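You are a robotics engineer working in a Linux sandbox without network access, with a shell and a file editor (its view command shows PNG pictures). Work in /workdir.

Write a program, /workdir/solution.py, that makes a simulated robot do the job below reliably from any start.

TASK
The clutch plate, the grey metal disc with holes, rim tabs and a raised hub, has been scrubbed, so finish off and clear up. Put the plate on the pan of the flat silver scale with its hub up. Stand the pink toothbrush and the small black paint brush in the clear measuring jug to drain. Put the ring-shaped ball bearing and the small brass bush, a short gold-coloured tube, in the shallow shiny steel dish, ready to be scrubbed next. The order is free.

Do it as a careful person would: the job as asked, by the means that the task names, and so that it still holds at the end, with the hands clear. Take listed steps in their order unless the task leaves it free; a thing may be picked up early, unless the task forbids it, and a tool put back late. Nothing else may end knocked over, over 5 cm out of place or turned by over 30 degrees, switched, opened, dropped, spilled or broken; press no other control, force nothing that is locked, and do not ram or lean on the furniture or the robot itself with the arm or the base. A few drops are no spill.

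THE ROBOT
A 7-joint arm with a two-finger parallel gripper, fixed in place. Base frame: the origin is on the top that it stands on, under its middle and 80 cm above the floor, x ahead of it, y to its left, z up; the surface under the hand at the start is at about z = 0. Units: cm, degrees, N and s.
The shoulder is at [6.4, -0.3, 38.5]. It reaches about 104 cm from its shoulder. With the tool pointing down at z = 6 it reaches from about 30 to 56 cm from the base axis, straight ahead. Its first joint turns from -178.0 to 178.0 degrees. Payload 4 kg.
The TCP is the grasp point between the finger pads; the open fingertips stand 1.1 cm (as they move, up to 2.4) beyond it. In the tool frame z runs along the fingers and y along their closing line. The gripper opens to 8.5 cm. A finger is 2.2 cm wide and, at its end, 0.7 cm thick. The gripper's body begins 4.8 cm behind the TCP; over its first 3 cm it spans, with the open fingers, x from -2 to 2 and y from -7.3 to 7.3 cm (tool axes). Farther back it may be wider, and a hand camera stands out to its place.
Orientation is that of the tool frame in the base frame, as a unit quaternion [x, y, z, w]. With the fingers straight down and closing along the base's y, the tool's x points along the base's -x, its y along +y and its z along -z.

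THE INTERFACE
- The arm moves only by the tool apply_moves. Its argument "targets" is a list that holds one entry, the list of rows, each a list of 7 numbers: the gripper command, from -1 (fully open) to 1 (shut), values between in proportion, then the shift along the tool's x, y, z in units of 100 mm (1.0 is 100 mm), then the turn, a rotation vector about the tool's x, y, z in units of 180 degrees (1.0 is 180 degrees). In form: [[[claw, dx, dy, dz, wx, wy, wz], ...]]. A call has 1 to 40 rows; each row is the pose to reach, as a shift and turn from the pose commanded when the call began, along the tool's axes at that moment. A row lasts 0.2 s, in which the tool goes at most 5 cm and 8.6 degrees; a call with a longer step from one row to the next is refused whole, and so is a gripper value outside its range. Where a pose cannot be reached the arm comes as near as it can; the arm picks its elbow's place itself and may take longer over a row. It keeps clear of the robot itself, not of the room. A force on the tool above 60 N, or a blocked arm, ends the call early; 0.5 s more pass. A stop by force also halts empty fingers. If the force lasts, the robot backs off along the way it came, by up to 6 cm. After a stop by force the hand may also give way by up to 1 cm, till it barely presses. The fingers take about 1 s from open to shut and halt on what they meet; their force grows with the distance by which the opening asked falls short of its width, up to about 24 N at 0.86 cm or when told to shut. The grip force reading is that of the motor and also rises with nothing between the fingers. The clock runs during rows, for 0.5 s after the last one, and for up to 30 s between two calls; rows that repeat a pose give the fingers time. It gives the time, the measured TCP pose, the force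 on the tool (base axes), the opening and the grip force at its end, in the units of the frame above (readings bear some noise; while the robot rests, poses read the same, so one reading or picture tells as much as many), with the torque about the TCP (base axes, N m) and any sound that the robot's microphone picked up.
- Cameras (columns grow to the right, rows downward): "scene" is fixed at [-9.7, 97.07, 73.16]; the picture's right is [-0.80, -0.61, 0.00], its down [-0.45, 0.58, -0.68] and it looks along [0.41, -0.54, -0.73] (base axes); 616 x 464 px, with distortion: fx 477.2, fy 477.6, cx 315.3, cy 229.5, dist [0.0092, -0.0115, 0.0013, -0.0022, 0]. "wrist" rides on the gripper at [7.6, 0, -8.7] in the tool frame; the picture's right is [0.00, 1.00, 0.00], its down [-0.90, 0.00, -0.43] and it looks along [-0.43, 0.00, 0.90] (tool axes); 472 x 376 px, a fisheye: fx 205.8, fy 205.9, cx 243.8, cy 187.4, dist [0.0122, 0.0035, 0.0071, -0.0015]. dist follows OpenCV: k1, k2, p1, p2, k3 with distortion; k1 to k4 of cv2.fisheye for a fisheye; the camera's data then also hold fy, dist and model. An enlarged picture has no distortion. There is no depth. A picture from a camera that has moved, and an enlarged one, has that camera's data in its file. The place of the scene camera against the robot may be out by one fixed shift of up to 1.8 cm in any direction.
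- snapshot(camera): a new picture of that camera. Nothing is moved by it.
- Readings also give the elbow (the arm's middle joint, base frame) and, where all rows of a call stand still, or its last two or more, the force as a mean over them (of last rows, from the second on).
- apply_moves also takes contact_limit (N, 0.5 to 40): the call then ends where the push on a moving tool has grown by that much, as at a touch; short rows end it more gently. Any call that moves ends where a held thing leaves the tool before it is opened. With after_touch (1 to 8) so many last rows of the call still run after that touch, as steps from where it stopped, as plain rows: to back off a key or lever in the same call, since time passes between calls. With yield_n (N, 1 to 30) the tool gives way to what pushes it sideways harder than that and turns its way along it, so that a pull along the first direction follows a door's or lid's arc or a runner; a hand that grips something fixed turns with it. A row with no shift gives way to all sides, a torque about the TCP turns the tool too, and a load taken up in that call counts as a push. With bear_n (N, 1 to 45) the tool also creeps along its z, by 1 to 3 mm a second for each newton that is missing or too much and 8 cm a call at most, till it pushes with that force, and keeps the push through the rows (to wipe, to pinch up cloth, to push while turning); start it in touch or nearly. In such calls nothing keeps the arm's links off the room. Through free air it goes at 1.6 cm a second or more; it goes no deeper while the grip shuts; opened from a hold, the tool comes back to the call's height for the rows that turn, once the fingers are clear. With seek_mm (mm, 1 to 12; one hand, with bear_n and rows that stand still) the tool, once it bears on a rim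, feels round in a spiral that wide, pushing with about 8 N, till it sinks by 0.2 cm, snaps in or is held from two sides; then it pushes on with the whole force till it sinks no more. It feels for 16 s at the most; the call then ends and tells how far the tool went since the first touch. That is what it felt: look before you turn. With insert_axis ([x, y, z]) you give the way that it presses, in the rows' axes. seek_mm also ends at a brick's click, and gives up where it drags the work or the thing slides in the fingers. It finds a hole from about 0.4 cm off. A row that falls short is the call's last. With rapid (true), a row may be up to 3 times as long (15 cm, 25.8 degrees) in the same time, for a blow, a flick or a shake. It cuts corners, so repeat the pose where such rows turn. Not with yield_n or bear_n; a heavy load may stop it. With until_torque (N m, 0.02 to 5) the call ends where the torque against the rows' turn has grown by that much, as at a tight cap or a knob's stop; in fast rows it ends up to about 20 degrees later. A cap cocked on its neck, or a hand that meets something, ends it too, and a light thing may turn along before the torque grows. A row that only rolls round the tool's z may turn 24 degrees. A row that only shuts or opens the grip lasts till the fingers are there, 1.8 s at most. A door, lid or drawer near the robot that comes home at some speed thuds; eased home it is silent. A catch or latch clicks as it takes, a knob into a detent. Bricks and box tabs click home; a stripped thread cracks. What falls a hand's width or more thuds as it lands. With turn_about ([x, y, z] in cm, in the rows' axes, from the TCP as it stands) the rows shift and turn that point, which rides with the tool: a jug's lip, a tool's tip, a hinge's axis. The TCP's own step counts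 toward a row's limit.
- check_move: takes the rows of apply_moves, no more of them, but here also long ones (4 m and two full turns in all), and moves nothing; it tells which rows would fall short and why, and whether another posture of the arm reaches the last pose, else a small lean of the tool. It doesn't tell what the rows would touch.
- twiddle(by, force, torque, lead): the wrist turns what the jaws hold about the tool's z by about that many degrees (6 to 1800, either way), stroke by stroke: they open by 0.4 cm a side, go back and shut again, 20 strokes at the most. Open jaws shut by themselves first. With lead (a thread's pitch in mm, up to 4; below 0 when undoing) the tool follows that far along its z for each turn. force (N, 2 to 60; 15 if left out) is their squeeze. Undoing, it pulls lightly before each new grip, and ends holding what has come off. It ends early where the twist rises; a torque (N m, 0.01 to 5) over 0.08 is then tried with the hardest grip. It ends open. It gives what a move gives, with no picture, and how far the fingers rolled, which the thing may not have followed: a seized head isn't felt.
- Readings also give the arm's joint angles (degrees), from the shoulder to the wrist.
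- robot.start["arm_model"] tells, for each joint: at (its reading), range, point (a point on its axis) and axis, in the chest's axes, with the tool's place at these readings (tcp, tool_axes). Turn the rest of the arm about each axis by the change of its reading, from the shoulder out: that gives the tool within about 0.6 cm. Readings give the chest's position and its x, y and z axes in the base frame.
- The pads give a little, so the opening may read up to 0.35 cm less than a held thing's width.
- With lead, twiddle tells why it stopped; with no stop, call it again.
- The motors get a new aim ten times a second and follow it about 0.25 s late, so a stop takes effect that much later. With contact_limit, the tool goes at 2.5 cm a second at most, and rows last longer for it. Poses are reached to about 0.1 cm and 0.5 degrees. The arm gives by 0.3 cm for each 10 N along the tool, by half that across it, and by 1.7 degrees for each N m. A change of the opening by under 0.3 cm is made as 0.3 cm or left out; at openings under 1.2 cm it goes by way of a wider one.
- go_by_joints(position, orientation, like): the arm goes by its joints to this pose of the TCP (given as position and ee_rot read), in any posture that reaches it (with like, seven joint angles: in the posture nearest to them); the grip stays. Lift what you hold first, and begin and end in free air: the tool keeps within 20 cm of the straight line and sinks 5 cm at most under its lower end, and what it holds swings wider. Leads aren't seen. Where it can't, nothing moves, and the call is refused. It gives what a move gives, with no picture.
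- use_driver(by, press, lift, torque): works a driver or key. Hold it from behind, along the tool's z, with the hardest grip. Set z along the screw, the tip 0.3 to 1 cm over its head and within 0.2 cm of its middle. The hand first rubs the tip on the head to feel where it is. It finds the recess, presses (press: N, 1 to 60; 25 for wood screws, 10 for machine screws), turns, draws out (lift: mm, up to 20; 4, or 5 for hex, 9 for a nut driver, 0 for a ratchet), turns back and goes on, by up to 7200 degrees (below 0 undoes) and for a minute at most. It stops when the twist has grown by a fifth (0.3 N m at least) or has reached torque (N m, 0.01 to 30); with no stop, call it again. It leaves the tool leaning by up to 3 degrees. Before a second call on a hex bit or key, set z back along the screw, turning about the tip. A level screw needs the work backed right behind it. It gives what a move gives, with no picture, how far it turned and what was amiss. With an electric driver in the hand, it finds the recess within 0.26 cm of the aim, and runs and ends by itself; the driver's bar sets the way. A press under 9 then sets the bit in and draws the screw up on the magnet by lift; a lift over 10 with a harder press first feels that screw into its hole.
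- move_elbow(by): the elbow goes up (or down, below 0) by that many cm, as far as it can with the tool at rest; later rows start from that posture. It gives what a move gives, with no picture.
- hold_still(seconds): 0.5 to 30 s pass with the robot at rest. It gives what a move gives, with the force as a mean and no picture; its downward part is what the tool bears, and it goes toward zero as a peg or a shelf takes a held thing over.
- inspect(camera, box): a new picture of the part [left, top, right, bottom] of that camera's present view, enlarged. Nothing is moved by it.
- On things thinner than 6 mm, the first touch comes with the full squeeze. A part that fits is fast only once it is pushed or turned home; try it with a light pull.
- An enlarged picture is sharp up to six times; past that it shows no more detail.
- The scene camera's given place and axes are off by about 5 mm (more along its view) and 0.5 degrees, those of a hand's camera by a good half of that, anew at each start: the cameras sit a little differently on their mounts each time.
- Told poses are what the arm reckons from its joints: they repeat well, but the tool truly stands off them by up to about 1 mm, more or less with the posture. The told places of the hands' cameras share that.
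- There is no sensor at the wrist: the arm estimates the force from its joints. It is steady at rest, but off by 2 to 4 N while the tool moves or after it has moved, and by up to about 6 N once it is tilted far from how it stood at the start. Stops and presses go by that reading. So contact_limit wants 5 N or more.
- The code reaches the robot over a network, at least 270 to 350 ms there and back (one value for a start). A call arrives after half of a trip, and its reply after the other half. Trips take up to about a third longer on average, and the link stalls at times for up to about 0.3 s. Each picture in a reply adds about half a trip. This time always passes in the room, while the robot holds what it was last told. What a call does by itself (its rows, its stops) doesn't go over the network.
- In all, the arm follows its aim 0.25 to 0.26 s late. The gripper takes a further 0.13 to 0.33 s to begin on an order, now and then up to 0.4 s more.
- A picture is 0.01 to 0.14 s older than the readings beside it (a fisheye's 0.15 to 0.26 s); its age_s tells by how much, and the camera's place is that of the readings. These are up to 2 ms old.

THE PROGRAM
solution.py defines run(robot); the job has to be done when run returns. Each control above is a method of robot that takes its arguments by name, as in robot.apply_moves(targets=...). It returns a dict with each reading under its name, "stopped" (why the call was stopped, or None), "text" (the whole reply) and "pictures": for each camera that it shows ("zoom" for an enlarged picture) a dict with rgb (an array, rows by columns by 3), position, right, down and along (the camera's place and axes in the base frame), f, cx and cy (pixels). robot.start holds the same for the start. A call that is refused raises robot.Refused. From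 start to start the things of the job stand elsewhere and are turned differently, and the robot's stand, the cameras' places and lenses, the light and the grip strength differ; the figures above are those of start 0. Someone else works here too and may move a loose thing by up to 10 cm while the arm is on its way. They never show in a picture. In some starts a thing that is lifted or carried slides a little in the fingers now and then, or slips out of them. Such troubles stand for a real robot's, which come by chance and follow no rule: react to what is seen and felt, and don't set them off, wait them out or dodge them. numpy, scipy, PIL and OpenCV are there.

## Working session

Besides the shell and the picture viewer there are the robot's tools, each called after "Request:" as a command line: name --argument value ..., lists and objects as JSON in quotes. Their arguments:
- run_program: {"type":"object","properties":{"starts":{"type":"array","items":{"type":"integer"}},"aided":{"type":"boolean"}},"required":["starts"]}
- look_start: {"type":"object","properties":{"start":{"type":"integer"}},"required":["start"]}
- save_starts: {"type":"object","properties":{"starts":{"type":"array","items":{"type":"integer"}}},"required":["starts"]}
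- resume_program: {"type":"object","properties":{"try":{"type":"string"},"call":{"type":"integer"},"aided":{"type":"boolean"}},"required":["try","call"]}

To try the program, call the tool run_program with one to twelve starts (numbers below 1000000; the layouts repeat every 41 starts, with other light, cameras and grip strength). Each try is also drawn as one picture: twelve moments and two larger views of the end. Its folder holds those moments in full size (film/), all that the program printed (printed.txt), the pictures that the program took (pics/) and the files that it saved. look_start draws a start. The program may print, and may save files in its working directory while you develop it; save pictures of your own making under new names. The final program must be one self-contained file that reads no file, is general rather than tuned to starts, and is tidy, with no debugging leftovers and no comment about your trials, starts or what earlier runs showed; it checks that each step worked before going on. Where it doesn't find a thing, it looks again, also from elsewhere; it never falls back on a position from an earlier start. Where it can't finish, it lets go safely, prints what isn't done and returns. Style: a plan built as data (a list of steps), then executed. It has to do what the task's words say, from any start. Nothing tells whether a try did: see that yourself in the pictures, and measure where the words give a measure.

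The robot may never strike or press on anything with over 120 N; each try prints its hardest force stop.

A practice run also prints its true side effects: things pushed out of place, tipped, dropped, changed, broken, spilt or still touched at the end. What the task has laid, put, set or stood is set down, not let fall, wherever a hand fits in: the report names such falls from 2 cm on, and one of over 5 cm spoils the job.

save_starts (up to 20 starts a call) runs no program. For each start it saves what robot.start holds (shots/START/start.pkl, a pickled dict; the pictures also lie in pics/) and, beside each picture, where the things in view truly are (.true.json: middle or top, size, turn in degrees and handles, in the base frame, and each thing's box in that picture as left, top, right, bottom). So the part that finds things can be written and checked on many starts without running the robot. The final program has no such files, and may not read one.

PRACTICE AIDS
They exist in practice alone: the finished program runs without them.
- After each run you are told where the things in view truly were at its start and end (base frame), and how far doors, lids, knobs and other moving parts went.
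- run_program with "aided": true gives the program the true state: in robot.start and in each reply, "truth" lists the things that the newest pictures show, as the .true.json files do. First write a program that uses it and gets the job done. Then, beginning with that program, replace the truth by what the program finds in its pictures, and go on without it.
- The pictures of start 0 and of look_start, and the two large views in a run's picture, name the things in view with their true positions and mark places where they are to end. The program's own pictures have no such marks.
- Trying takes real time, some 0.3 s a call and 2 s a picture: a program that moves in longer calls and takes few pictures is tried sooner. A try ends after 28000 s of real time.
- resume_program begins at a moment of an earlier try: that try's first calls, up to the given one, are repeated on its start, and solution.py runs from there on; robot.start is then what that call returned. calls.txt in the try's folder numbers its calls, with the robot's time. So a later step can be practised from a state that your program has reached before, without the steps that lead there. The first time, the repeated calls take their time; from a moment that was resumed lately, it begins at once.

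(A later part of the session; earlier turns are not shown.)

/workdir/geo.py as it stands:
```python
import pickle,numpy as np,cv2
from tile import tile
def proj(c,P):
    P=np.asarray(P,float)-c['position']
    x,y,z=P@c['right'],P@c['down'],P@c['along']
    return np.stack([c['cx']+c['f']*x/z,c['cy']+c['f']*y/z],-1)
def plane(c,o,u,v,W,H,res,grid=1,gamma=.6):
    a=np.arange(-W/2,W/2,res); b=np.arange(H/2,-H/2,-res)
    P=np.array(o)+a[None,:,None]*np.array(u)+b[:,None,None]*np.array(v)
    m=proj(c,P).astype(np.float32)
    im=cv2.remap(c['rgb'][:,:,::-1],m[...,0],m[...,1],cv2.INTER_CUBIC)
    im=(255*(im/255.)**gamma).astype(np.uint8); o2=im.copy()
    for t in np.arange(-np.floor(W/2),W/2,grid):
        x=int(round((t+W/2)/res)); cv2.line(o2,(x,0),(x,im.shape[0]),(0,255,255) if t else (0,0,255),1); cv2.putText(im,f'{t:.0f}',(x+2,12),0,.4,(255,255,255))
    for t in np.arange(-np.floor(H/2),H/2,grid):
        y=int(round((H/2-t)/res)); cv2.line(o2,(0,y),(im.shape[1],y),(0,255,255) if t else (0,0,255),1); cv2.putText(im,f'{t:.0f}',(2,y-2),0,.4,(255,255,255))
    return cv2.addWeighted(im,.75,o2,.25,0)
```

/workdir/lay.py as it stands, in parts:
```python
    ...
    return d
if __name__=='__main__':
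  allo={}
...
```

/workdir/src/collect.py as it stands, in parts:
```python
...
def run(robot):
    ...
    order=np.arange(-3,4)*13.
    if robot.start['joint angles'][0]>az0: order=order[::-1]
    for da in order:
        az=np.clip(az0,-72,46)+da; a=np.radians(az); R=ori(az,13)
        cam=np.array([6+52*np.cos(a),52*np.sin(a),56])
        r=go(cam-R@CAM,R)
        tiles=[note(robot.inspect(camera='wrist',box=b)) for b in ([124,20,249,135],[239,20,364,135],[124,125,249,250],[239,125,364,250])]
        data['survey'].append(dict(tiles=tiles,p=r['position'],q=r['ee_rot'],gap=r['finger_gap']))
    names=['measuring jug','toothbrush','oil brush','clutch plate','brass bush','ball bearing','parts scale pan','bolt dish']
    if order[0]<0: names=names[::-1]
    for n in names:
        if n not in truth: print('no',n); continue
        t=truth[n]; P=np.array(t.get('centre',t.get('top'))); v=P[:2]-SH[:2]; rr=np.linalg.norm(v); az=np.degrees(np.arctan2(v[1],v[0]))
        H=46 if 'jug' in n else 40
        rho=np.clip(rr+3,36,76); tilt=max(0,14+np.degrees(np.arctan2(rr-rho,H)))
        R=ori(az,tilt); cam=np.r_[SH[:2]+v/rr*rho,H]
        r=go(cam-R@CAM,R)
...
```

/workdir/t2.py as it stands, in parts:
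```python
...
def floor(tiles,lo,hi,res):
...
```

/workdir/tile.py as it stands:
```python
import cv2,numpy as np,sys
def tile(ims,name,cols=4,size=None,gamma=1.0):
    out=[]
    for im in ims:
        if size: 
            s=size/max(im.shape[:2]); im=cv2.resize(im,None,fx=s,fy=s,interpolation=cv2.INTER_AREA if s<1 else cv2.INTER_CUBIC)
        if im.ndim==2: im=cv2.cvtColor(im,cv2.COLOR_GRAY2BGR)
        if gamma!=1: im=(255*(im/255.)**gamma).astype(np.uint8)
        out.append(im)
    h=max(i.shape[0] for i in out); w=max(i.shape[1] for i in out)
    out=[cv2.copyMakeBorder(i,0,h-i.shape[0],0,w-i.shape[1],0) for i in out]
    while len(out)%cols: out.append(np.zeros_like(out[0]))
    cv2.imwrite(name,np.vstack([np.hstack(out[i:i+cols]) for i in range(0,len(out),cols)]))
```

```bash
cd /workdir; cat > vis0.py <<'E'
import numpy as np, cv2, pickle, glob
from scipy import ndimage
class View:
    def __init__(s,c,reach=62):
        s.eye=np.asarray(c['position']); A=np.array([c['right'],c['down'],c['along']]); h,w=c['rgb'].shape[:2]
        K=np.array([[c['f'],0,c['cx']],[0,c['f'],c['cy']],[0,0,1]])@A
        rays=np.linalg.solve(K,np.array([[0,0,1],[w,0,1],[0,h,1],[w,h,1],[w/2,h/2,1]]).T).T
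        k=s.eye[2]/np.maximum(-rays[:,2],1e-3); hit=np.clip(rays[:,:2]*k[:,None],-reach,reach)+s.eye[:2]
        s.res=float(k[4]/c['f']); s.lo=hit.min(0); size=tuple(np.ceil((hit.max(0)-s.lo)/s.res).astype(int))
        H=K@np.array([[s.res,0,s.lo[0]-s.eye[0]],[0,s.res,s.lo[1]-s.eye[1]],[0,0,-s.eye[2]]])
        warp=lambda im,b: cv2.warpPerspective(im,H,size,flags=cv2.INTER_LINEAR|cv2.WARP_INVERSE_MAP,borderMode=b)
        s.rgb=warp(c['rgb'].astype('f4'),cv2.BORDER_REPLICATE); s.seen=cv2.erode(warp(np.ones((h,w),'f4'),0),np.ones((5,5)))>.99
        L=cv2.GaussianBlur(np.log(s.rgb+12),(0,0),.8)
        gx,gy=cv2.Sobel(L,-1,1,0),cv2.Sobel(L,-1,0,1)
        c2,s2,e=[cv2.GaussianBlur(x.sum(2),(0,0),.8) for x in (gx*gx-gy*gy,2*gx*gy,gx*gx+gy*gy)]
        e=e+5*np.median(e[s.seen]); s.G=np.dstack([c2/e,s2/e])*s.seen[...,None]
    def px(s,P):
        return (s.eye[:2]+(P[...,:2]-s.eye[:2])*(s.eye[2]/(s.eye[2]-P[...,2:]))-s.lo)/s.res
    def samp(s,im,P):
        uv=s.px(P).astype('f4'); sh=uv.shape[:-1]; uv=uv.reshape(-1,sh[-1],2)
        o=np.concatenate([cv2.remap(im,uv[i:i+30000],None,cv2.INTER_LINEAR) for i in range(0,len(uv),30000)])
        return o.reshape(*sh,-1)
FILES=sorted(glob.glob('runs/00[789]_*/data.pkl'))
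E
cat > t3.py <<'E'
from vis0 import *
from tile import tile
out=[]
a=np.linspace(0,2*np.pi,90,endpoint=False)
def ringscore(v,c,r,z):
    c=np.asarray(c); r=np.asarray(r,float); z=np.asarray(z,float)
    X=c[...,0,None]+r[...,None]*np.cos(a); Y=c[...,1,None]+r[...,None]*np.sin(a)
    P=np.stack(np.broadcast_arrays(X,Y,z[...,None]),-1); G=v.samp(v.G,P)
    return (G[...,0]*np.cos(2*a)+G[...,1]*np.sin(2*a)).mean(-1)
spec={'clutch plate':([(5.8,.5),(.85,3.4)],7,4),'bolt dish':([(7.3,4.2)],8.5,5),'ball bearing':([(2.6,1.5),(1.1,1.5)],3.2,2),'brass bush':([(.8,2.2),(.5,2.2)],1.2,2.6),'measuring jug':([(5.9,14.5)],7,16)}
acc={n:[] for n in spec}; offs={n:[] for n in spec}
for f in FILES[:7]:
    D=pickle.load(open(f,'rb')); T=D['truth']
    vs=[View(t) for s in D['survey']+D['close'] for t in s['tiles']]
    for n,(rings,R,Z) in spec.items():
        c=np.array(T[n]['centre'][:2])
        if 'jug' in n: y=np.radians(T[n]['yaw']); c=c-1.5*np.array([np.cos(y),np.sin(y)])
        for v in vs:
            P=np.array([[c[0]+R*np.cos(b),c[1]+R*np.sin(b),rings[0][1]] for b in a[::9]])
            if v.samp(v.seen.astype('f4'),P[None]).mean()<.85: continue
            m=1.5 if 'jug' in n else .6
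            g=np.stack(np.meshgrid(np.arange(-m,m,.04),np.arange(-m,m,.04)),-1)
            sc=sum(ringscore(v,c+g,r,z) for r,z in rings)/len(rings); o=g.reshape(-1,2)[sc.argmax()]
            if sc.max()<.25: continue
            y=np.radians(T[n]['yaw']); offs[n].append([o[0]*np.cos(y)+o[1]*np.sin(y),-o[0]*np.sin(y)+o[1]*np.cos(y)])
            rr,zz=np.meshgrid(np.linspace(0,R,200),np.linspace(Z,-.4,200))
            acc[n].append(ringscore(v,c+o,rr,zz))
for n,(rings,R,Z) in spec.items():
    m=np.mean(acc[n],0); print(n,len(acc[n]),np.mean(offs[n],0).round(2),np.std(offs[n],0).round(2))
    pk=(ndimage.maximum_filter(m,(25,7))==m)&(m>.2)
    print('  ',[(round(j*R/199,2),round(Z-i*(Z+.4)/199,2),round(float(m[i,j]),2)) for i,j in np.argwhere(pk).tolist()])
    out.append(cv2.applyColorMap(cv2.resize(np.clip(m*300,0,255).astype('u1'),(380,380)),cv2.COLORMAP_JET))
tile(out,'my/a.png',5)
E
time python3 t3.py
```

```text
clutch plate 33 [-0.03  0.02] [0.27 0.24]
   [(4.12, 3.87, 0.41), (0.77, 3.51, 0.89), (1.27, 3.12, 0.69), (2.11, 2.19, 0.46), (1.69, 1.35, 0.61), (2.88, 0.88, 0.7), (4.43, 0.75, 0.67), (2.15, 0.73, 0.45), (5.49, 0.62, 0.7), (1.79, -0.02, 0.41)]
bolt dish 27 [0.18 0.02] [0.26 0.38]
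   [(7.35, 4.19, 0.83), (6.28, 1.36, 0.82), (7.9, -0.4, 0.41)]
ball bearing 44 [0.09 0.22] [0.19 0.18]
   [(2.56, 1.53, 0.95), (1.13, 1.51, 0.96), (1.42, 1.23, 0.88), (2.28, 1.18, 0.92)]
brass bush 58 [-0.08  0.08] [0.22 0.24]
   [(0.73, 2.27, 0.91), (0.55, 2.19, 0.92)]
measuring jug 24 [-0.05  0.01] [0.21 0.22]
   [(5.91, 14.52, 0.63), (4.89, 0.42, 0.54)]
real	1m18.369s
user	1m7.127s
sys	0m16.046s
```

```bash
cd /workdir; cat > src/10_head.py <<'E'
"""Clear up after scrubbing the clutch plate.

The hand camera surveys the bench. Things are found by matching their outlines in enlarged pictures,
and the clutter round them is mapped by stereo. Each step of PLAN is then carried out as: look
closely, choose a grasp and a release that the arm reaches with room to spare, pick, carry, set
down, and look whether the thing is where it belongs.

Units are cm and degrees, in the robot's base frame. The bench top is z = 0.
"""
import itertools
from collections import namedtuple

import cv2
import numpy as np
from scipy import ndimage
from scipy.spatial import cKDTree
from scipy.spatial.transform import Rotation

UP = np.array([0.0, 0.0, 1.0])


# ------------------------------------------------------------------------------------- geometry

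def heading(yaw):
    """Level unit vector(s) at an angle from the base's x axis."""
    a = np.radians(yaw)
    return np.stack([np.cos(a), np.sin(a), np.zeros_like(a)], -1)


def bearing_of(vector):
    return np.degrees(np.arctan2(vector[..., 1], vector[..., 0]))


def about(axis, angle):
    """Rotation matrix (or one for each angle) about a unit axis."""
    return Rotation.from_rotvec(np.multiply.outer(angle, axis), degrees=True).as_matrix()


def length(vector):
    return np.linalg.norm(vector, axis=-1)


def grid(*axes):
    """All combinations of the axes' values, one to a row."""
    return np.stack(np.meshgrid(*axes, indexing="ij"), -1).reshape(-1, len(axes)).astype(float)


class Pose(namedtuple("Pose", "at axes")):
    """A rigid frame: its origin, and its axes as the columns of a matrix."""

    def place(self, points):
        return self.at + np.asarray(points) @ self.axes.T

    def then(self, other):
        return Pose(self.place(other.at), self.axes @ other.axes)

    def inverse(self):
        return Pose(-self.axes.T @ self.at, self.axes.T)

    def shifted(self, by):
        return Pose(self.at + by, self.axes)

    @property
    def yaw(self):
        return float(bearing_of(self.axes[:, 0]))


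def level(at, yaw=0.0):
    return Pose(np.array(at, float), about(UP, yaw))

E
cat > src/20_shapes.py <<'E'

# ------------------------------------------------------------------------------ the things' looks
# A look is a table of probes in the thing's own frame (origin under its middle, x along it):
# point (3), direction of the edge there (3), and weights for edge, pink and gold.

def edge(corners, z, weight=1.0):
    """Probes along a level polyline."""
    corners = np.asarray(corners, float)
    run = np.r_[0, np.cumsum(length(np.diff(corners, axis=0)))]
    marks = np.linspace(0, run[-1], max(int(run[-1] / 0.45), 12) + 1)
    ends = np.column_stack([np.interp(marks, run, c) for c in corners.T] + [np.full(len(marks), z)])
    along = np.diff(ends, axis=0)
    weights = np.tile([weight / len(along), 0, 0], (len(along), 1))
    return np.hstack([ends[:-1] + along / 2, along / length(along)[:, None], weights])


def circle(radius, x=0.0, y=0.0, arc=(0, 360)):
    return radius * heading(np.linspace(*arc, 49))[:, :2] + [x, y]


def oblong(x0, x1, half, corner=0.0):
    turns = [(x1 - corner, half - corner), (x0 + corner, half - corner),
             (x0 + corner, corner - half), (x1 - corner, corner - half)]
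    points = np.vstack([circle(corner, x, y, (90 * i, 90 * i + 90)) for i, (x, y) in enumerate(turns)])
    return np.vstack([points, points[:1]])


def mirrored(side):
    side = np.array(side, float)
    return np.vstack([side[::-1] * [1, -1], side])


def tint(corners, z, pink=0.0, gold=0.0):
    """Probes along a level polyline that ask for a colour (or, with weights below 0, for its absence)."""
    probes = edge(corners, z)
    probes[:, 6:] = probes[:, 6:7] * [0, pink, gold]
    return probes


TOOTHBRUSH_SIDE = [(-9.5, 0), (-9.3, 0.5), (-8.7, 0.7), (-3, 0.66), (0, 0.57), (2.5, 0.33), (3.7, 0.33), (4.6, 0.65)]
PAINT_BRUSH_SIDE = [(-8.8, 0), (-8.7, 0.4), (-8.3, 0.8), (-7.3, 1.1), (-6.5, 1.15), (-5, 1.0), (-3, 0.75),
                    (-2.2, 0.75), (-1.2, 1.05), (0, 1.55), (1.35, 1.9)]

# symmetry: the turn after which the look repeats (0 for a round thing); sure: the score that proves it.
Look = namedtuple("Look", "probes symmetry sure")
LOOKS = {
    "plate": Look(np.vstack([edge(circle(0.82), 3.4, 0.25), edge(circle(1.36), 3.4, 0.15), edge(circle(5.75), 0.6, 0.15)]
                            + [edge(circle(r), 0.6, 0.15) for r in (2.8, 4.5, 5.2)]), 0, 0.45),
    "scale": Look(np.vstack([edge(oblong(-11, 11, 8.45, 2), 1.8, 0.7), edge(oblong(-9.9, -7.5, 3), 1.8, 0.2),
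                             edge(circle(0.88, -8.65, -5.5), 1.8, 0.1)]), 360, 0.45),
    "dish": Look(np.vstack([edge(circle(7.35), 4.2, 0.55), edge(circle(6.05), 0.5, 0.45),
                            edge(circle(4.7), 0.5, -0.3)]), 0, 0.45),
    "jug": Look(np.vstack([edge(circle(5.9), 14.5, 0.6), edge(circle(4.85), 0.4, 0.4),
                           edge(circle(3.9), 0.4, -0.3)]), 0, 0.3),
    "bearing": Look(np.vstack([edge(circle(r), 1.5, 0.25) for r in (2.56, 2.22, 1.47, 1.12)]
                              + [edge(circle(3.6), 1.5, -0.4)]), 0, 0.55),
    "bush": Look(np.vstack([edge(circle(0.77), 2.2, 0.25), edge(circle(0.52), 2.2, 0.25),
                            tint(circle(0.65), 2.2, gold=0.5), tint(circle(2.2), 2.2, gold=-0.5)]), 0, 0.5),
    "toothbrush": Look(np.vstack([edge(mirrored(TOOTHBRUSH_SIDE), 0.6, 0.5), tint([(-9, 0), (4.4, 0)], 0.6, pink=0.5),
                                  tint(oblong(-10.5, 4.5, 1.6), 0.6, pink=-0.5)]), 360, 0.5),
    "paint brush": Look(np.vstack([edge(mirrored(PAINT_BRUSH_SIDE), 0.7, 0.45), edge(circle(0.32, -7.9), 1.1, 0.1),
                                   edge([(1.35, -1.8), (1.35, 1.8)], 1.1, 0.1), edge([(4.35, -1.8), (4.35, 1.8)], 1.1, 0.1)]
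                                  + [edge([(1.4, y), (8.6, 1.03 * y)], 0.7, 0.08) for y in (-2, 2)]
                                  + [edge([(5, y), (8.4, y)], 1.1, 0.03) for y in (-1.2, 0, 1.2)]), 360, 0.4),
}

E
cat > src/30_vision.py <<'E'

# --------------------------------------------------------------------------------------- vision

def lookup(image, pixels):
    """Values of an image at an array (rows, columns, 2) of pixel places; 0 outside it."""
    pixels = pixels.astype(np.float32)
    parts = [cv2.remap(image, pixels[i:i + 30000], None, cv2.INTER_LINEAR) for i in range(0, len(pixels), 30000)]
    return np.concatenate(parts).reshape(*pixels.shape[:2], -1)


class View:
    """An enlarged picture, redrawn as it falls on the bench top, so that level circles stay circles.

    Its cues are the edge direction (cosine and sine of twice the angle), pink and gold.
    """

    def __init__(self, picture, hidden=None):
        self.eye = np.asarray(picture["position"], float)
        rows, columns = picture["rgb"].shape[:2]
        lens = np.array([[picture["f"], 0, picture["cx"]], [0, picture["f"], picture["cy"]], [0, 0, 1]])
        lens = lens @ np.array([picture["right"], picture["down"], picture["along"]])
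        to_ray = np.linalg.inv(lens).T
        rays = np.c_[np.vstack([grid([0, columns], [0, rows]), [columns / 2, rows / 2]]), np.ones(5)] @ to_ray
        depth = self.eye[2] / np.maximum(-rays[:, 2], 1e-3)
        self.step = float(min(depth[4], 3 * self.eye[2]) / picture["f"])
        span = rays[:, :2] * depth[:, None]
        middle = span[4] * self.step * picture["f"] / depth[4]
        span = self.eye[:2] + np.clip(span, middle - 450 * self.step, middle + 450 * self.step)
        self.corner = span.min(0)
        size = tuple(np.ceil(np.ptp(span, axis=0) / self.step).astype(int) + 1)
        to_picture = lens @ np.column_stack([[self.step, 0, 0], [0, self.step, 0], np.r_[self.corner, 0] - self.eye])

        def flatten(image, border):
            flags = cv2.INTER_LINEAR | cv2.WARP_INVERSE_MAP
            return cv2.warpPerspective(image.astype(np.float32), to_picture, size, flags=flags, borderMode=border)

        rays = np.c_[grid(range(rows), range(columns))[:, ::-1], np.ones(rows * columns)] @ to_ray
        free = rays[:, 2] < -0.2 * length(rays)
        if hidden:
            free &= ~hidden(self.eye, rays)
        seen = cv2.erode(flatten(free.reshape(rows, columns), cv2.BORDER_CONSTANT), np.ones((5, 5))) > 0.99
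        self.seen = seen.astype(np.float32)
        light = cv2.GaussianBlur(np.log(flatten(picture["rgb"], cv2.BORDER_REPLICATE) + 12), (0, 0), 0.8)
        self.grey = light.mean(2)
        self.cues = np.zeros((*seen.shape, 4), np.float32)
        if seen.any():
            self.cues[seen] = np.dstack([*self.edges(light, seen), *self.colours(light, seen)])[seen]

    @staticmethod
    def edges(light, seen):
        dx, dy = cv2.Sobel(light, -1, 1, 0), cv2.Sobel(light, -1, 0, 1)
        cosine, sine, power = (cv2.GaussianBlur(part.sum(2), (0, 0), 0.8)
                               for part in (dy * dy - dx * dx, -2 * dx * dy, dx * dx + dy * dy))
        power += 5 * np.median(power[seen]) + 1e-6
        return cosine / power, sine / power

    @staticmethod
    def colours(light, seen):
        red, yellow = light[..., 0] - light[..., 1], light[..., 1] - light[..., 2]
        red, yellow = red - np.median(red[seen]), yellow - np.median(yellow[seen])
        pink = (red - np.maximum(yellow, 0) - 0.15) / 0.2
        gold = np.minimum((yellow - 0.12) / 0.2, red / 0.1)
        return np.clip(pink, 0, 1), np.clip(gold, 0, 1)

    def pixels(self, points):
        spread = self.eye[2] / np.maximum(self.eye[2] - points[..., 2:], 1e-3)
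        return (self.eye[:2] + (points[..., :2] - self.eye[:2]) * spread - self.corner) / self.step

    def match(self, probes, origins, axes):
        """For many poses of a look: the summed answer of its probes, and the share of them in view."""
        points = origins[:, None] + probes[:, :3] @ axes.transpose(0, 2, 1)
        pixels = self.pixels(points)
        dx, dy = np.moveaxis(self.pixels(points + 0.1 * probes[:, 3:6] @ axes.transpose(0, 2, 1)) - pixels, -1, 0)
        cues = lookup(self.cues, pixels)
        aligned = (cues[..., 0] * (dx * dx - dy * dy) + cues[..., 1] * 2 * dx * dy) / (dx * dx + dy * dy + 1e-9)
        weight = np.maximum(probes[:, 6:].sum(1), 0)
        return (aligned @ probes[:, 6] + cues[..., 2] @ probes[:, 7] + cues[..., 3] @ probes[:, 8],
                lookup(self.seen, pixels)[..., 0] @ weight)


def score(views, probes, origins, axes):
    """How well poses of a look fit the views: about 0 for nothing there, up to 1."""
    answer, share = np.sum([view.match(probes, origins, axes) for view in views], axis=0)
    return answer / np.maximum(share, 0.75)


def refine(views, probes, poses_of, guess, steps):
    """Climb to the best pose near a guess. poses_of turns rows of parameters into origins and axes."""
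    best, steps = np.array(guess, float), np.array(steps, float)
    offsets = grid(*[[0, -1, 1] if step else [0] for step in steps])
    shrunk = 0
    for _ in range(30):
        tries = best + offsets * steps / 2 ** shrunk
        scores = score(views, probes, *poses_of(tries))
        best = tries[scores.argmax()]
        shrunk += scores.argmax() == 0
        if shrunk > 3:
            break
    return float(scores.max()), best


def lying(rows):
    """Poses of a thing on a level surface, from rows of x, y, z and yaw."""
    return rows[:, :3], about(UP, rows[:, 3])


def rough_scores(views, look, centre, radius, floor, step):
    """The best score and yaw of a look at each place of a square grid, with the views laid over one another."""
    pad = int(length(look.probes[:, :2]).max() / step) + 2
    marks = np.arange(-int(radius / step) - pad, int(radius / step) + pad + 1) * step
    places = np.dstack(np.meshgrid(marks + centre[0], marks + centre[1]))
    soft = [cv2.GaussianBlur(view.cues, (0, 0), 0.5 * step / view.step) for view in views]
    layers = {}
    for z in np.unique(look.probes[:, 2]):
        points = np.dstack([places, np.full(places.shape[:2], z + floor)])
        pixels = [view.pixels(points) for view in views]
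        count = sum(lookup(view.seen, at) for view, at in zip(views, pixels))
        layers[z] = sum(lookup(cues, at) for cues, at in zip(soft, pixels)) / np.maximum(count, 1)
    best = np.full((len(marks) - 2 * pad,) * 2, -1.0)
    best_yaw = np.zeros_like(best)
    for yaw in np.arange(0, max(look.symmetry, 1), min(120 / pad, 15)):
        total = 0
        for z, layer in layers.items():
            probes = look.probes[look.probes[:, 2] == z]
            x, y = np.round((probes[:, :3] @ about(UP, yaw).T)[:, :2] / step).astype(int).T + pad
            twice = heading(2 * (bearing_of(probes[:, 3:6]) + yaw))[:, :2]
            stamp = np.zeros((2 * pad + 1, 2 * pad + 1, 4), np.float32)
            np.add.at(stamp, (y, x), np.hstack([twice * probes[:, 6:7], probes[:, 7:]]))
            total = total + cv2.matchTemplate(layer, stamp, cv2.TM_CCORR)
        best_yaw[total > best] = yaw
        best = np.maximum(best, total)
    return places[pad:-pad, pad:-pad], best, best_yaw


Match = namedtuple("Match", "score pose")


def search(views, look, centre, radius, floor=0.0, step=0.2, count=4):
    """The best matches of a look on a level surface round a centre, best first."""
    places, rough, yaws = rough_scores(views, look, centre, radius, floor, step)
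    peaks = np.argwhere(rough == ndimage.maximum_filter(rough, int(3 / step)))
    matches = []
    for row, column in peaks[np.argsort(-rough[tuple(peaks.T)])[:count]]:
        guess = np.r_[places[row, column], floor, yaws[row, column]]
        showing = [view for view in views if view.match(look.probes, *lying(guess[None]))[1][0] > 0.15]
        for flip in (0, 180) if look.symmetry == 360 else (0,):
            if showing:
                value, best = refine(showing, look.probes, lying, guess + [0, 0, 0, flip],
                                     [step, step, 0, 2 if look.symmetry else 0])
                matches.append(Match(value, level(best[:3], best[3])))
    return sorted(matches, key=lambda match: -match.score)

E
cat > ev.py <<'E'
import pickle,glob,time,sys
for f in ['10_head','20_shapes','30_vision']: exec(open(f'src/{f}.py').read())
FILES=sorted(glob.glob('runs/00[789]_*/data.pkl'))
TN={'plate':'clutch plate','scale':'parts scale pan','dish':'bolt dish','jug':'measuring jug','bearing':'ball bearing','bush':'brass bush','toothbrush':'toothbrush','paint brush':'oil brush'}
def true(T,n):
    t=T[TN[n]]; p=np.array(t.get('centre',t.get('top')),float); y=t['yaw']
    if n=='jug': p=p-1.5*heading(y)
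    if n=='scale': y+=90; p=p-1.8*heading(y)
    p[2]=0; return p,y
def hid(s):
    tool=Pose(np.array(s['p']),Rotation.from_quat(s['q']).as_matrix())
    def hidden(eye,rays):
        e=tool.inverse().place(eye); r=rays@tool.axes; out=np.zeros(len(r),bool)
        for x in (1.6,-1.4):
            k=(x-e[0])/np.minimum(r[:,0],-1e-6); y=np.abs(e[1]+k*r[:,1]); z=e[2]+k*r[:,2]
            out|=(z<1.6)&(y<8)&((y>s['gap']/2-.4)|(z<-2))
        return out
    return hidden
def rep(ms,p,y,n):
    good=[m for m in ms if length(m.pose.at[:2]-p[:2])<1.2 and (LOOKS[n].symmetry==0 or abs((m.pose.yaw-y+180)%360-180)<10)]
    bad=[m.score for m in ms if not any(m is g for g in good)]
    return (good[0].score if good else 0),max(bad+[0]),(good[0] if good else None)
if __name__=='__main__':
  names=sys.argv[2].split(',') if len(sys.argv)>2 else list(LOOKS)
  print(' '*14,' '.join(f'{n[:11]:11s}' for n in names))
  for f in FILES:
    D=pickle.load(open(f,'rb')); T=D['truth']; t0=time.time(); line=''
    if sys.argv[1]=='s':
        vs=[View(t,hid(s)) for s in D['survey'] for t in s['tiles']]
        c=np.mean([v.eye for v in vs],0)*1.15
        for n in names:
            a,b,m=rep(search(vs,LOOKS[n],c,62,step=.3,count=6),*true(T,n),n); line+=f'{a:.2f}/{b:.2f}   '
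    else:
        for n in names:
            s=[c for c in D['close'] if c['name']==TN[n]][0]; p,y=true(T,n)
            a,b,m=rep(search([View(s['tiles'][0],hid(s))],LOOKS[n],p,12),p,y,n); line+=f'{a:.2f}/{b:.2f}'
            line+=f'({length(m.pose.at-p)*10:.0f})' if m else '(-)'
    print(f[5:16].ljust(14),line,f'{time.time()-t0:.0f}s',flush=True)
E
python3 ev.py c; python3 ev.py s
```

```text
               plate       scale       dish        jug         bearing     bush        toothbrush  paint brush
007_start2/    0.86/0.17(5)0.92/0.70(6)0.70/0.12(6)0.83/0.17(4)0.97/0.12(6)0.99/0.10(5)0.97/0.82(3)0.75/0.34(4) 6s
008_start11    0.80/0.32(4)0.92/0.70(3)0.59/0.10(0)0.66/0.12(4)0.96/0.17(3)0.99/0.25(4)0.95/0.77(4)0.51/0.26(2) 6s
008_start26    0.82/0.10(2)0.87/0.68(1)0.60/0.14(2)0.76/0.13(1)0.97/0.24(1)0.98/0.03(1)0.96/0.79(0)0.51/0.26(3) 6s
008_start34    0.81/0.09(2)0.93/0.71(2)0.58/0.08(5)0.64/0.16(3)0.92/0.16(2)0.98/0.03(2)0.94/0.76(3)0.54/0.24(1) 6s
008_start35    0.87/0.33(1)0.96/0.75(1)0.67/0.13(2)0.86/0.18(2)0.95/0.22(1)0.99/0.14(1)0.97/0.83(2)0.73/0.33(3) 6s
008_start9/    0.85/0.12(2)0.87/0.66(2)0.76/0.11(1)0.81/0.16(2)0.95/0.12(2)0.99/0.15(2)0.97/0.85(5)0.67/0.30(3) 6s
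009_start0/    0.82/0.32(3)0.90/0.67(3)0.71/0.11(4)0.72/0.17(4)0.97/0.13(3)0.99/0.31(3)0.97/0.80(5)0.77/0.32(3) 6s
009_start22    0.83/0.07(2)0.87/0.62(2)0.66/0.10(3)0.66/0.12(3)0.94/0.11(2)0.98/0.05(2)0.96/0.77(2)0.61/0.29(2) 6s
009_start5/    0.84/0.37(2)0.96/0.74(3)0.69/0.20(6)0.84/0.15(2)0.98/0.25(2)0.99/0.08(3)0.98/0.82(1)0.81/0.34(3) 5s
009_start6/    0.78/0.08(4)0.81/0.62(5)0.80/0.17(4)0.77/0.21(3)0.97/0.11(3)0.99/0.14(3)0.98/0.81(4)0.72/0.27(3) 5s
009_start7/    0.86/0.37(1)0.96/0.73(1)0.74/0.14(2)0.83/0.17(2)0.97/0.13(1)0.97/0.10(1)0.98/0.82(3)0.74/0.33(3) 6s
               plate       scale       dish        jug         bearing     bush        toothbrush  paint brush
007_start2/    0.59/0.30   0.72/0.68   0.63/0.43   0.60/0.21   0.78/0.34   0.88/0.53   0.94/0.83   0.51/0.41    30s
008_start11    0.64/0.30   0.70/0.57   0.56/0.32   0.28/0.29   0.76/0.42   0.80/0.56   0.83/0.73   0.28/0.31    32s
008_start26    0.68/0.32   0.84/0.66   0.68/0.35   0.44/0.26   0.84/0.34   0.94/0.41   0.95/0.82   0.42/0.30    30s
008_start34    0.57/0.28   0.80/0.66   0.70/0.35   0.40/0.27   0.78/0.30   0.93/0.39   0.92/0.79   0.39/0.34    31s
008_start35    0.63/0.34   0.84/0.74   0.71/0.42   0.71/0.24   0.79/0.35   0.78/0.51   0.96/0.86   0.49/0.43    38s
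008_start9/    0.69/0.20   0.80/0.67   0.79/0.38   0.48/0.31   0.57/0.52   0.76/0.39   0.94/0.82   0.48/0.35    32s
009_start0/    0.73/0.31   0.88/0.71   0.79/0.39   0.00/0.32   0.87/0.46   0.93/0.46   0.97/0.84   0.57/0.44    33s
009_start22    0.75/0.26   0.89/0.68   0.79/0.27   0.00/0.30   0.81/0.54   0.66/0.41   0.95/0.79   0.54/0.39    35s
009_start5/    0.65/0.31   0.82/0.77   0.70/0.38   0.62/0.29   0.79/0.31   0.89/0.27   0.96/0.85   0.67/0.40    44s
009_start6/    0.72/0.25   0.80/0.64   0.92/0.28   0.43/0.25   0.76/0.46   0.93/0.51   0.96/0.82   0.56/0.43    34s
009_start7/    0.71/0.33   0.90/0.73   0.77/0.41   0.55/0.41   0.79/0.41   0.60/0.30   0.96/0.84   0.66/0.42    36s
```

```bash
cd /workdir; cat > src/35_stereo.py <<'E'

def texture(views, places):
    """The fine grain of the bench as one camera place's views show it, and where they show it."""
    total, count = 0, 0
    for view in views:
        grain = cv2.GaussianBlur(view.grey, (0, 0), 0.1 / view.step) - cv2.GaussianBlur(view.grey, (0, 0), 0.8 / view.step)
        grain /= np.sqrt(cv2.GaussianBlur(grain * grain, (0, 0), 1.0 / view.step)) + 0.004
        pixels = view.pixels(places)
        total = total + lookup(grain * view.seen, pixels)[..., 0]
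        count = count + lookup(view.seen, pixels)[..., 0]
    return np.clip(128 + 50 * total / np.maximum(count, 1), 0, 255).astype(np.uint8), count > 0.99


def stereo(first, second, step=0.15, tallest=27.0):
    """Points of the surfaces that two sets of views show, taken from two places at the same height."""
    eye = first[0].eye
    baseline = (second[0].eye - eye) * [1, 1, 0]
    base = length(baseline)
    across, along = np.meshgrid(np.arange(-65, 65, step), np.arange(-60, 60, step))
    places = level(eye * [1, 1, 0], bearing_of(baseline)).place(np.dstack([across, along, 0 * along]))
    (left, in_left), (right, in_right) = texture(first, places), texture(second, places)
    most = int(base * tallest / (eye[2] - tallest) / step) // 16 * 16 + 32
    matcher = cv2.StereoSGBM_create(minDisparity=-16, numDisparities=most, blockSize=9, P1=600, P2=6000, disp12MaxDiff=1,
                                    uniquenessRatio=12, speckleWindowSize=200, speckleRange=1, preFilterCap=31)
    shift = matcher.compute(left, right).astype(np.float32) / 16
    back = np.dstack(np.meshgrid(np.arange(left.shape[1]), np.arange(left.shape[0]))) - shift[..., None] * [1, 0]
    a, b = left.astype(np.float32) - 128, lookup(right, back)[..., 0].astype(np.float32) - 128
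    agree = cv2.blur(a * b, (15, 15)) / np.sqrt(cv2.blur(a * a, (15, 15)) * cv2.blur(b * b, (15, 15)) + 1)
    both = in_left & (lookup(in_right.astype(np.uint8), back)[..., 0] > 0)
    good = (shift > -16) & (agree > 0.6) & (cv2.erode(both.astype(np.uint8), np.ones((9, 9))) > 0)
    share = shift[good] * step / (base + shift[good] * step)
    return places[good] + (eye - places[good]) * share[:, None]

E
cat > t4.py <<'E'
from ev import *
from tile import tile
exec(open('src/35_stereo.py').read())
out=[]
for f in [FILES[i] for i in (1,2,6,7,8,9)]:
    D=pickle.load(open(f,'rb')); T=D['truth']; t0=time.time()
    vs=[[View(t,hid(s)) for t in s['tiles']] for s in D['survey']]
    clouds=[stereo(a,b) for a,b in zip(vs,vs[1:])]
    p,y=true(T,'scale'); B=level(p+1.8*heading(y),y).inverse()
    H=np.full((130,130),-1.)
    for c in clouds:
        c=B.place(c); ij=np.floor(np.c_[c[:,0]+65,c[:,1]+95,c[:,2]+.5]).astype(int)
        ok=((ij[:,:2]>=0)&(ij[:,:2]<130)).all(1); u,n=np.unique(ij[ok],axis=0,return_counts=True); u=u[n>=8]
        np.maximum.at(H,(u[:,1],u[:,0]),u[:,2])
    im=cv2.applyColorMap(np.clip(H*10+10,0,255).astype('u1'),cv2.COLORMAP_TURBO); im[H<0]=0
    out.append(cv2.resize(im[::-1],None,fx=4,fy=4,interpolation=0)); print(f,time.time()-t0)
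tile(out,'my/a.png',3)
E
python3 t4.py
```

```text
runs/008_start11/data.pkl 7.377952337265015
runs/008_start26/data.pkl 8.710658311843872
runs/009_start0/data.pkl 8.69853401184082
runs/009_start22/data.pkl 8.260431289672852
runs/009_start5/data.pkl 7.536849021911621
runs/009_start6/data.pkl 7.824955463409424
```

View /workdir/my/a.png

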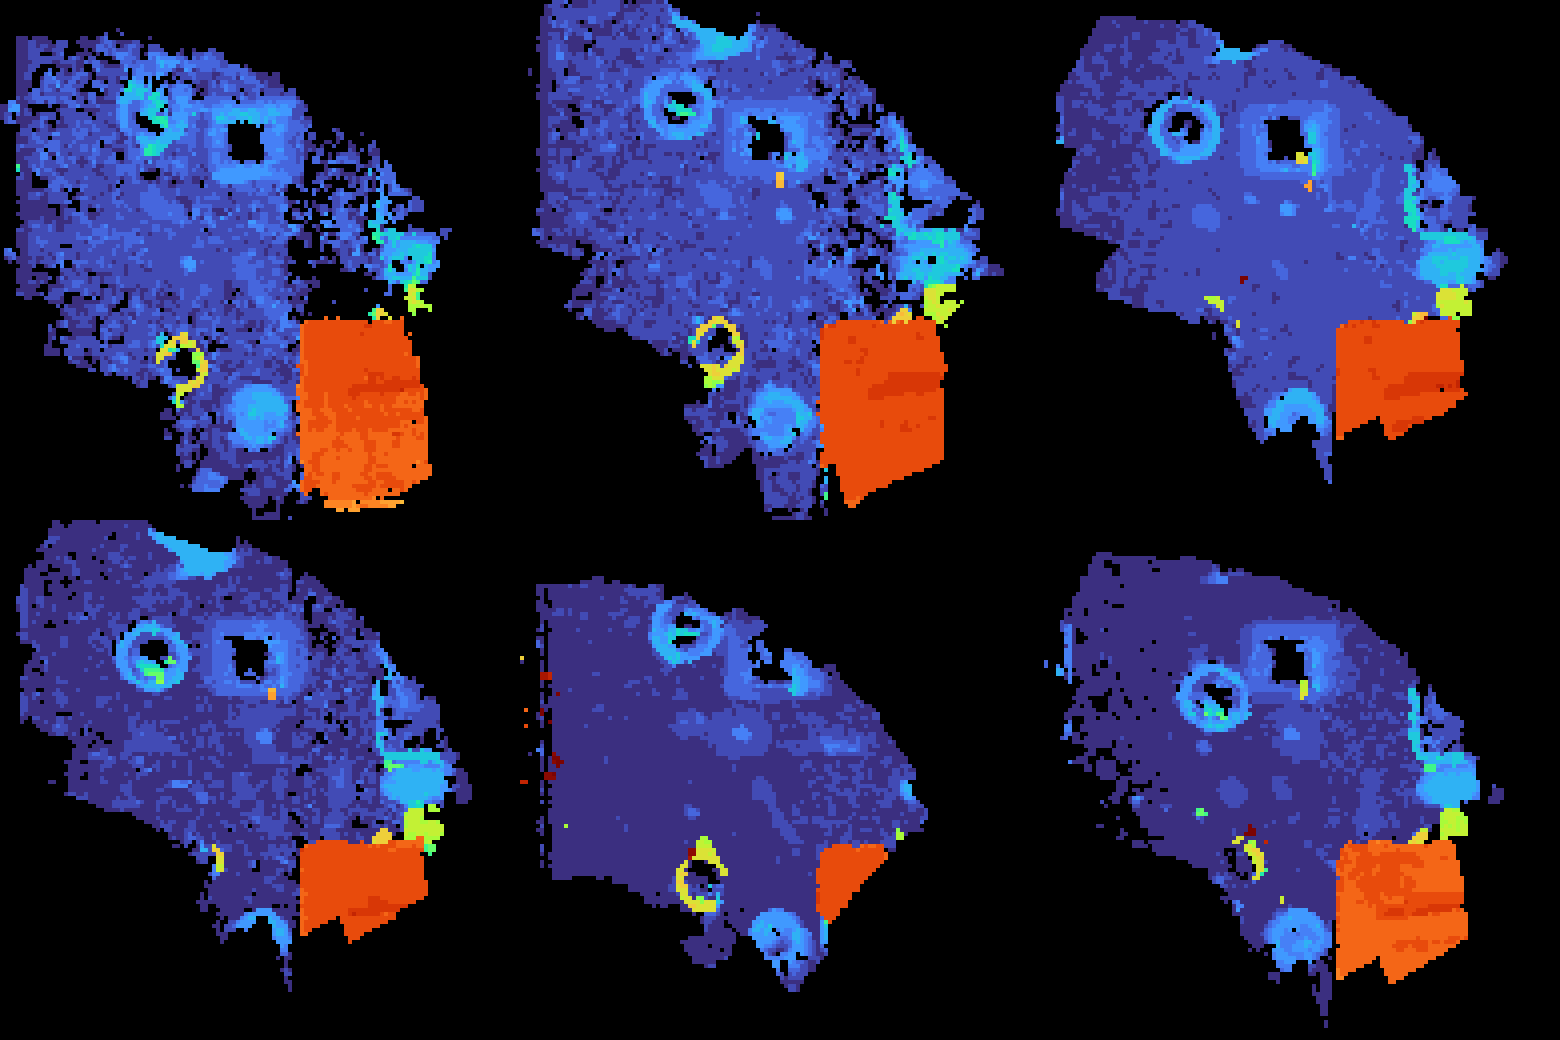

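```bash
cd /workdir; cat > m2.py <<'E'
from geo import *
import glob
def ax(d): a=np.radians(d); return np.array([np.cos(a),np.sin(a),0]),np.array([-np.sin(a),np.cos(a),0])
ims=[]
for f in ['runs/008_start35/data.pkl','runs/009_start5/data.pkl']:
    D=pickle.load(open(f,'rb')); c=[c for c in D['close'] if 'jug' in c['name']][0]; t=c['truth']; u,v=ax(t['yaw'])
    o=np.array(t['centre'])-1.5*u; o[2]=14.5
    ims.append(plane(c['tiles'][0],o,u,v,24,16,.035)); print(((c['tiles'][0]['position']-o)@np.array([u,v,[0,0,1]]).T).round(1))
tile(ims,'my/a.png',2)
L0=pickle.load(open('runs/004_start0/explore0.pkl','rb')); L1=pickle.load(open('runs/006_start0/explore1.pkl','rb'))
def ray(c,u,v): return c['position'],c['along']+c['right']*(u-c['cx'])/c['f']+c['down']*(v-c['cy'])/c['f']
def tri(*rs):
    A=0;b=0
    for p,d in rs: d=d/np.linalg.norm(d); M=np.eye(3)-np.outer(d,d); A=A+M; b=b+M@p
    return np.linalg.solve(A,b).round(1)
a=L0[10][2]; b=L1[8][2]; s=L0[2][2]; sc=L0[0][1]
print('top corner',tri(ray(a,63,353),ray(b,86,332),ray(s,1745-1232,327)),'bottom',tri(ray(a,76,324),ray(b,96,312),ray(s,1732-1232,381)))
def at(c,u,v,z): p,d=ray(c,u,v); return (p+d*(z-p[2])/d[2]).round(1)
for z in (6,8,10): print(z,at(sc,555,197,z),at(sc,560,224,z),at(sc,458,172,z))
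E
python3 m2.py
```

```text
[ 3.  -1.3 31.5]
[ 3.6 -2.3 31.5]
top corner [11.7 21.3 10.3] bottom [11.6 21.3  6.8]
6 [-5.6 10.9  6. ] [-9.  17.9  6. ] [13.6 15.7  6. ]
8 [-5.8 13.4  8. ] [-9.  20.3  8. ] [12.9 18.1  8. ]
10 [-5.9 16.  10. ] [-9.  22.6 10. ] [12.2 20.6 10. ]
```

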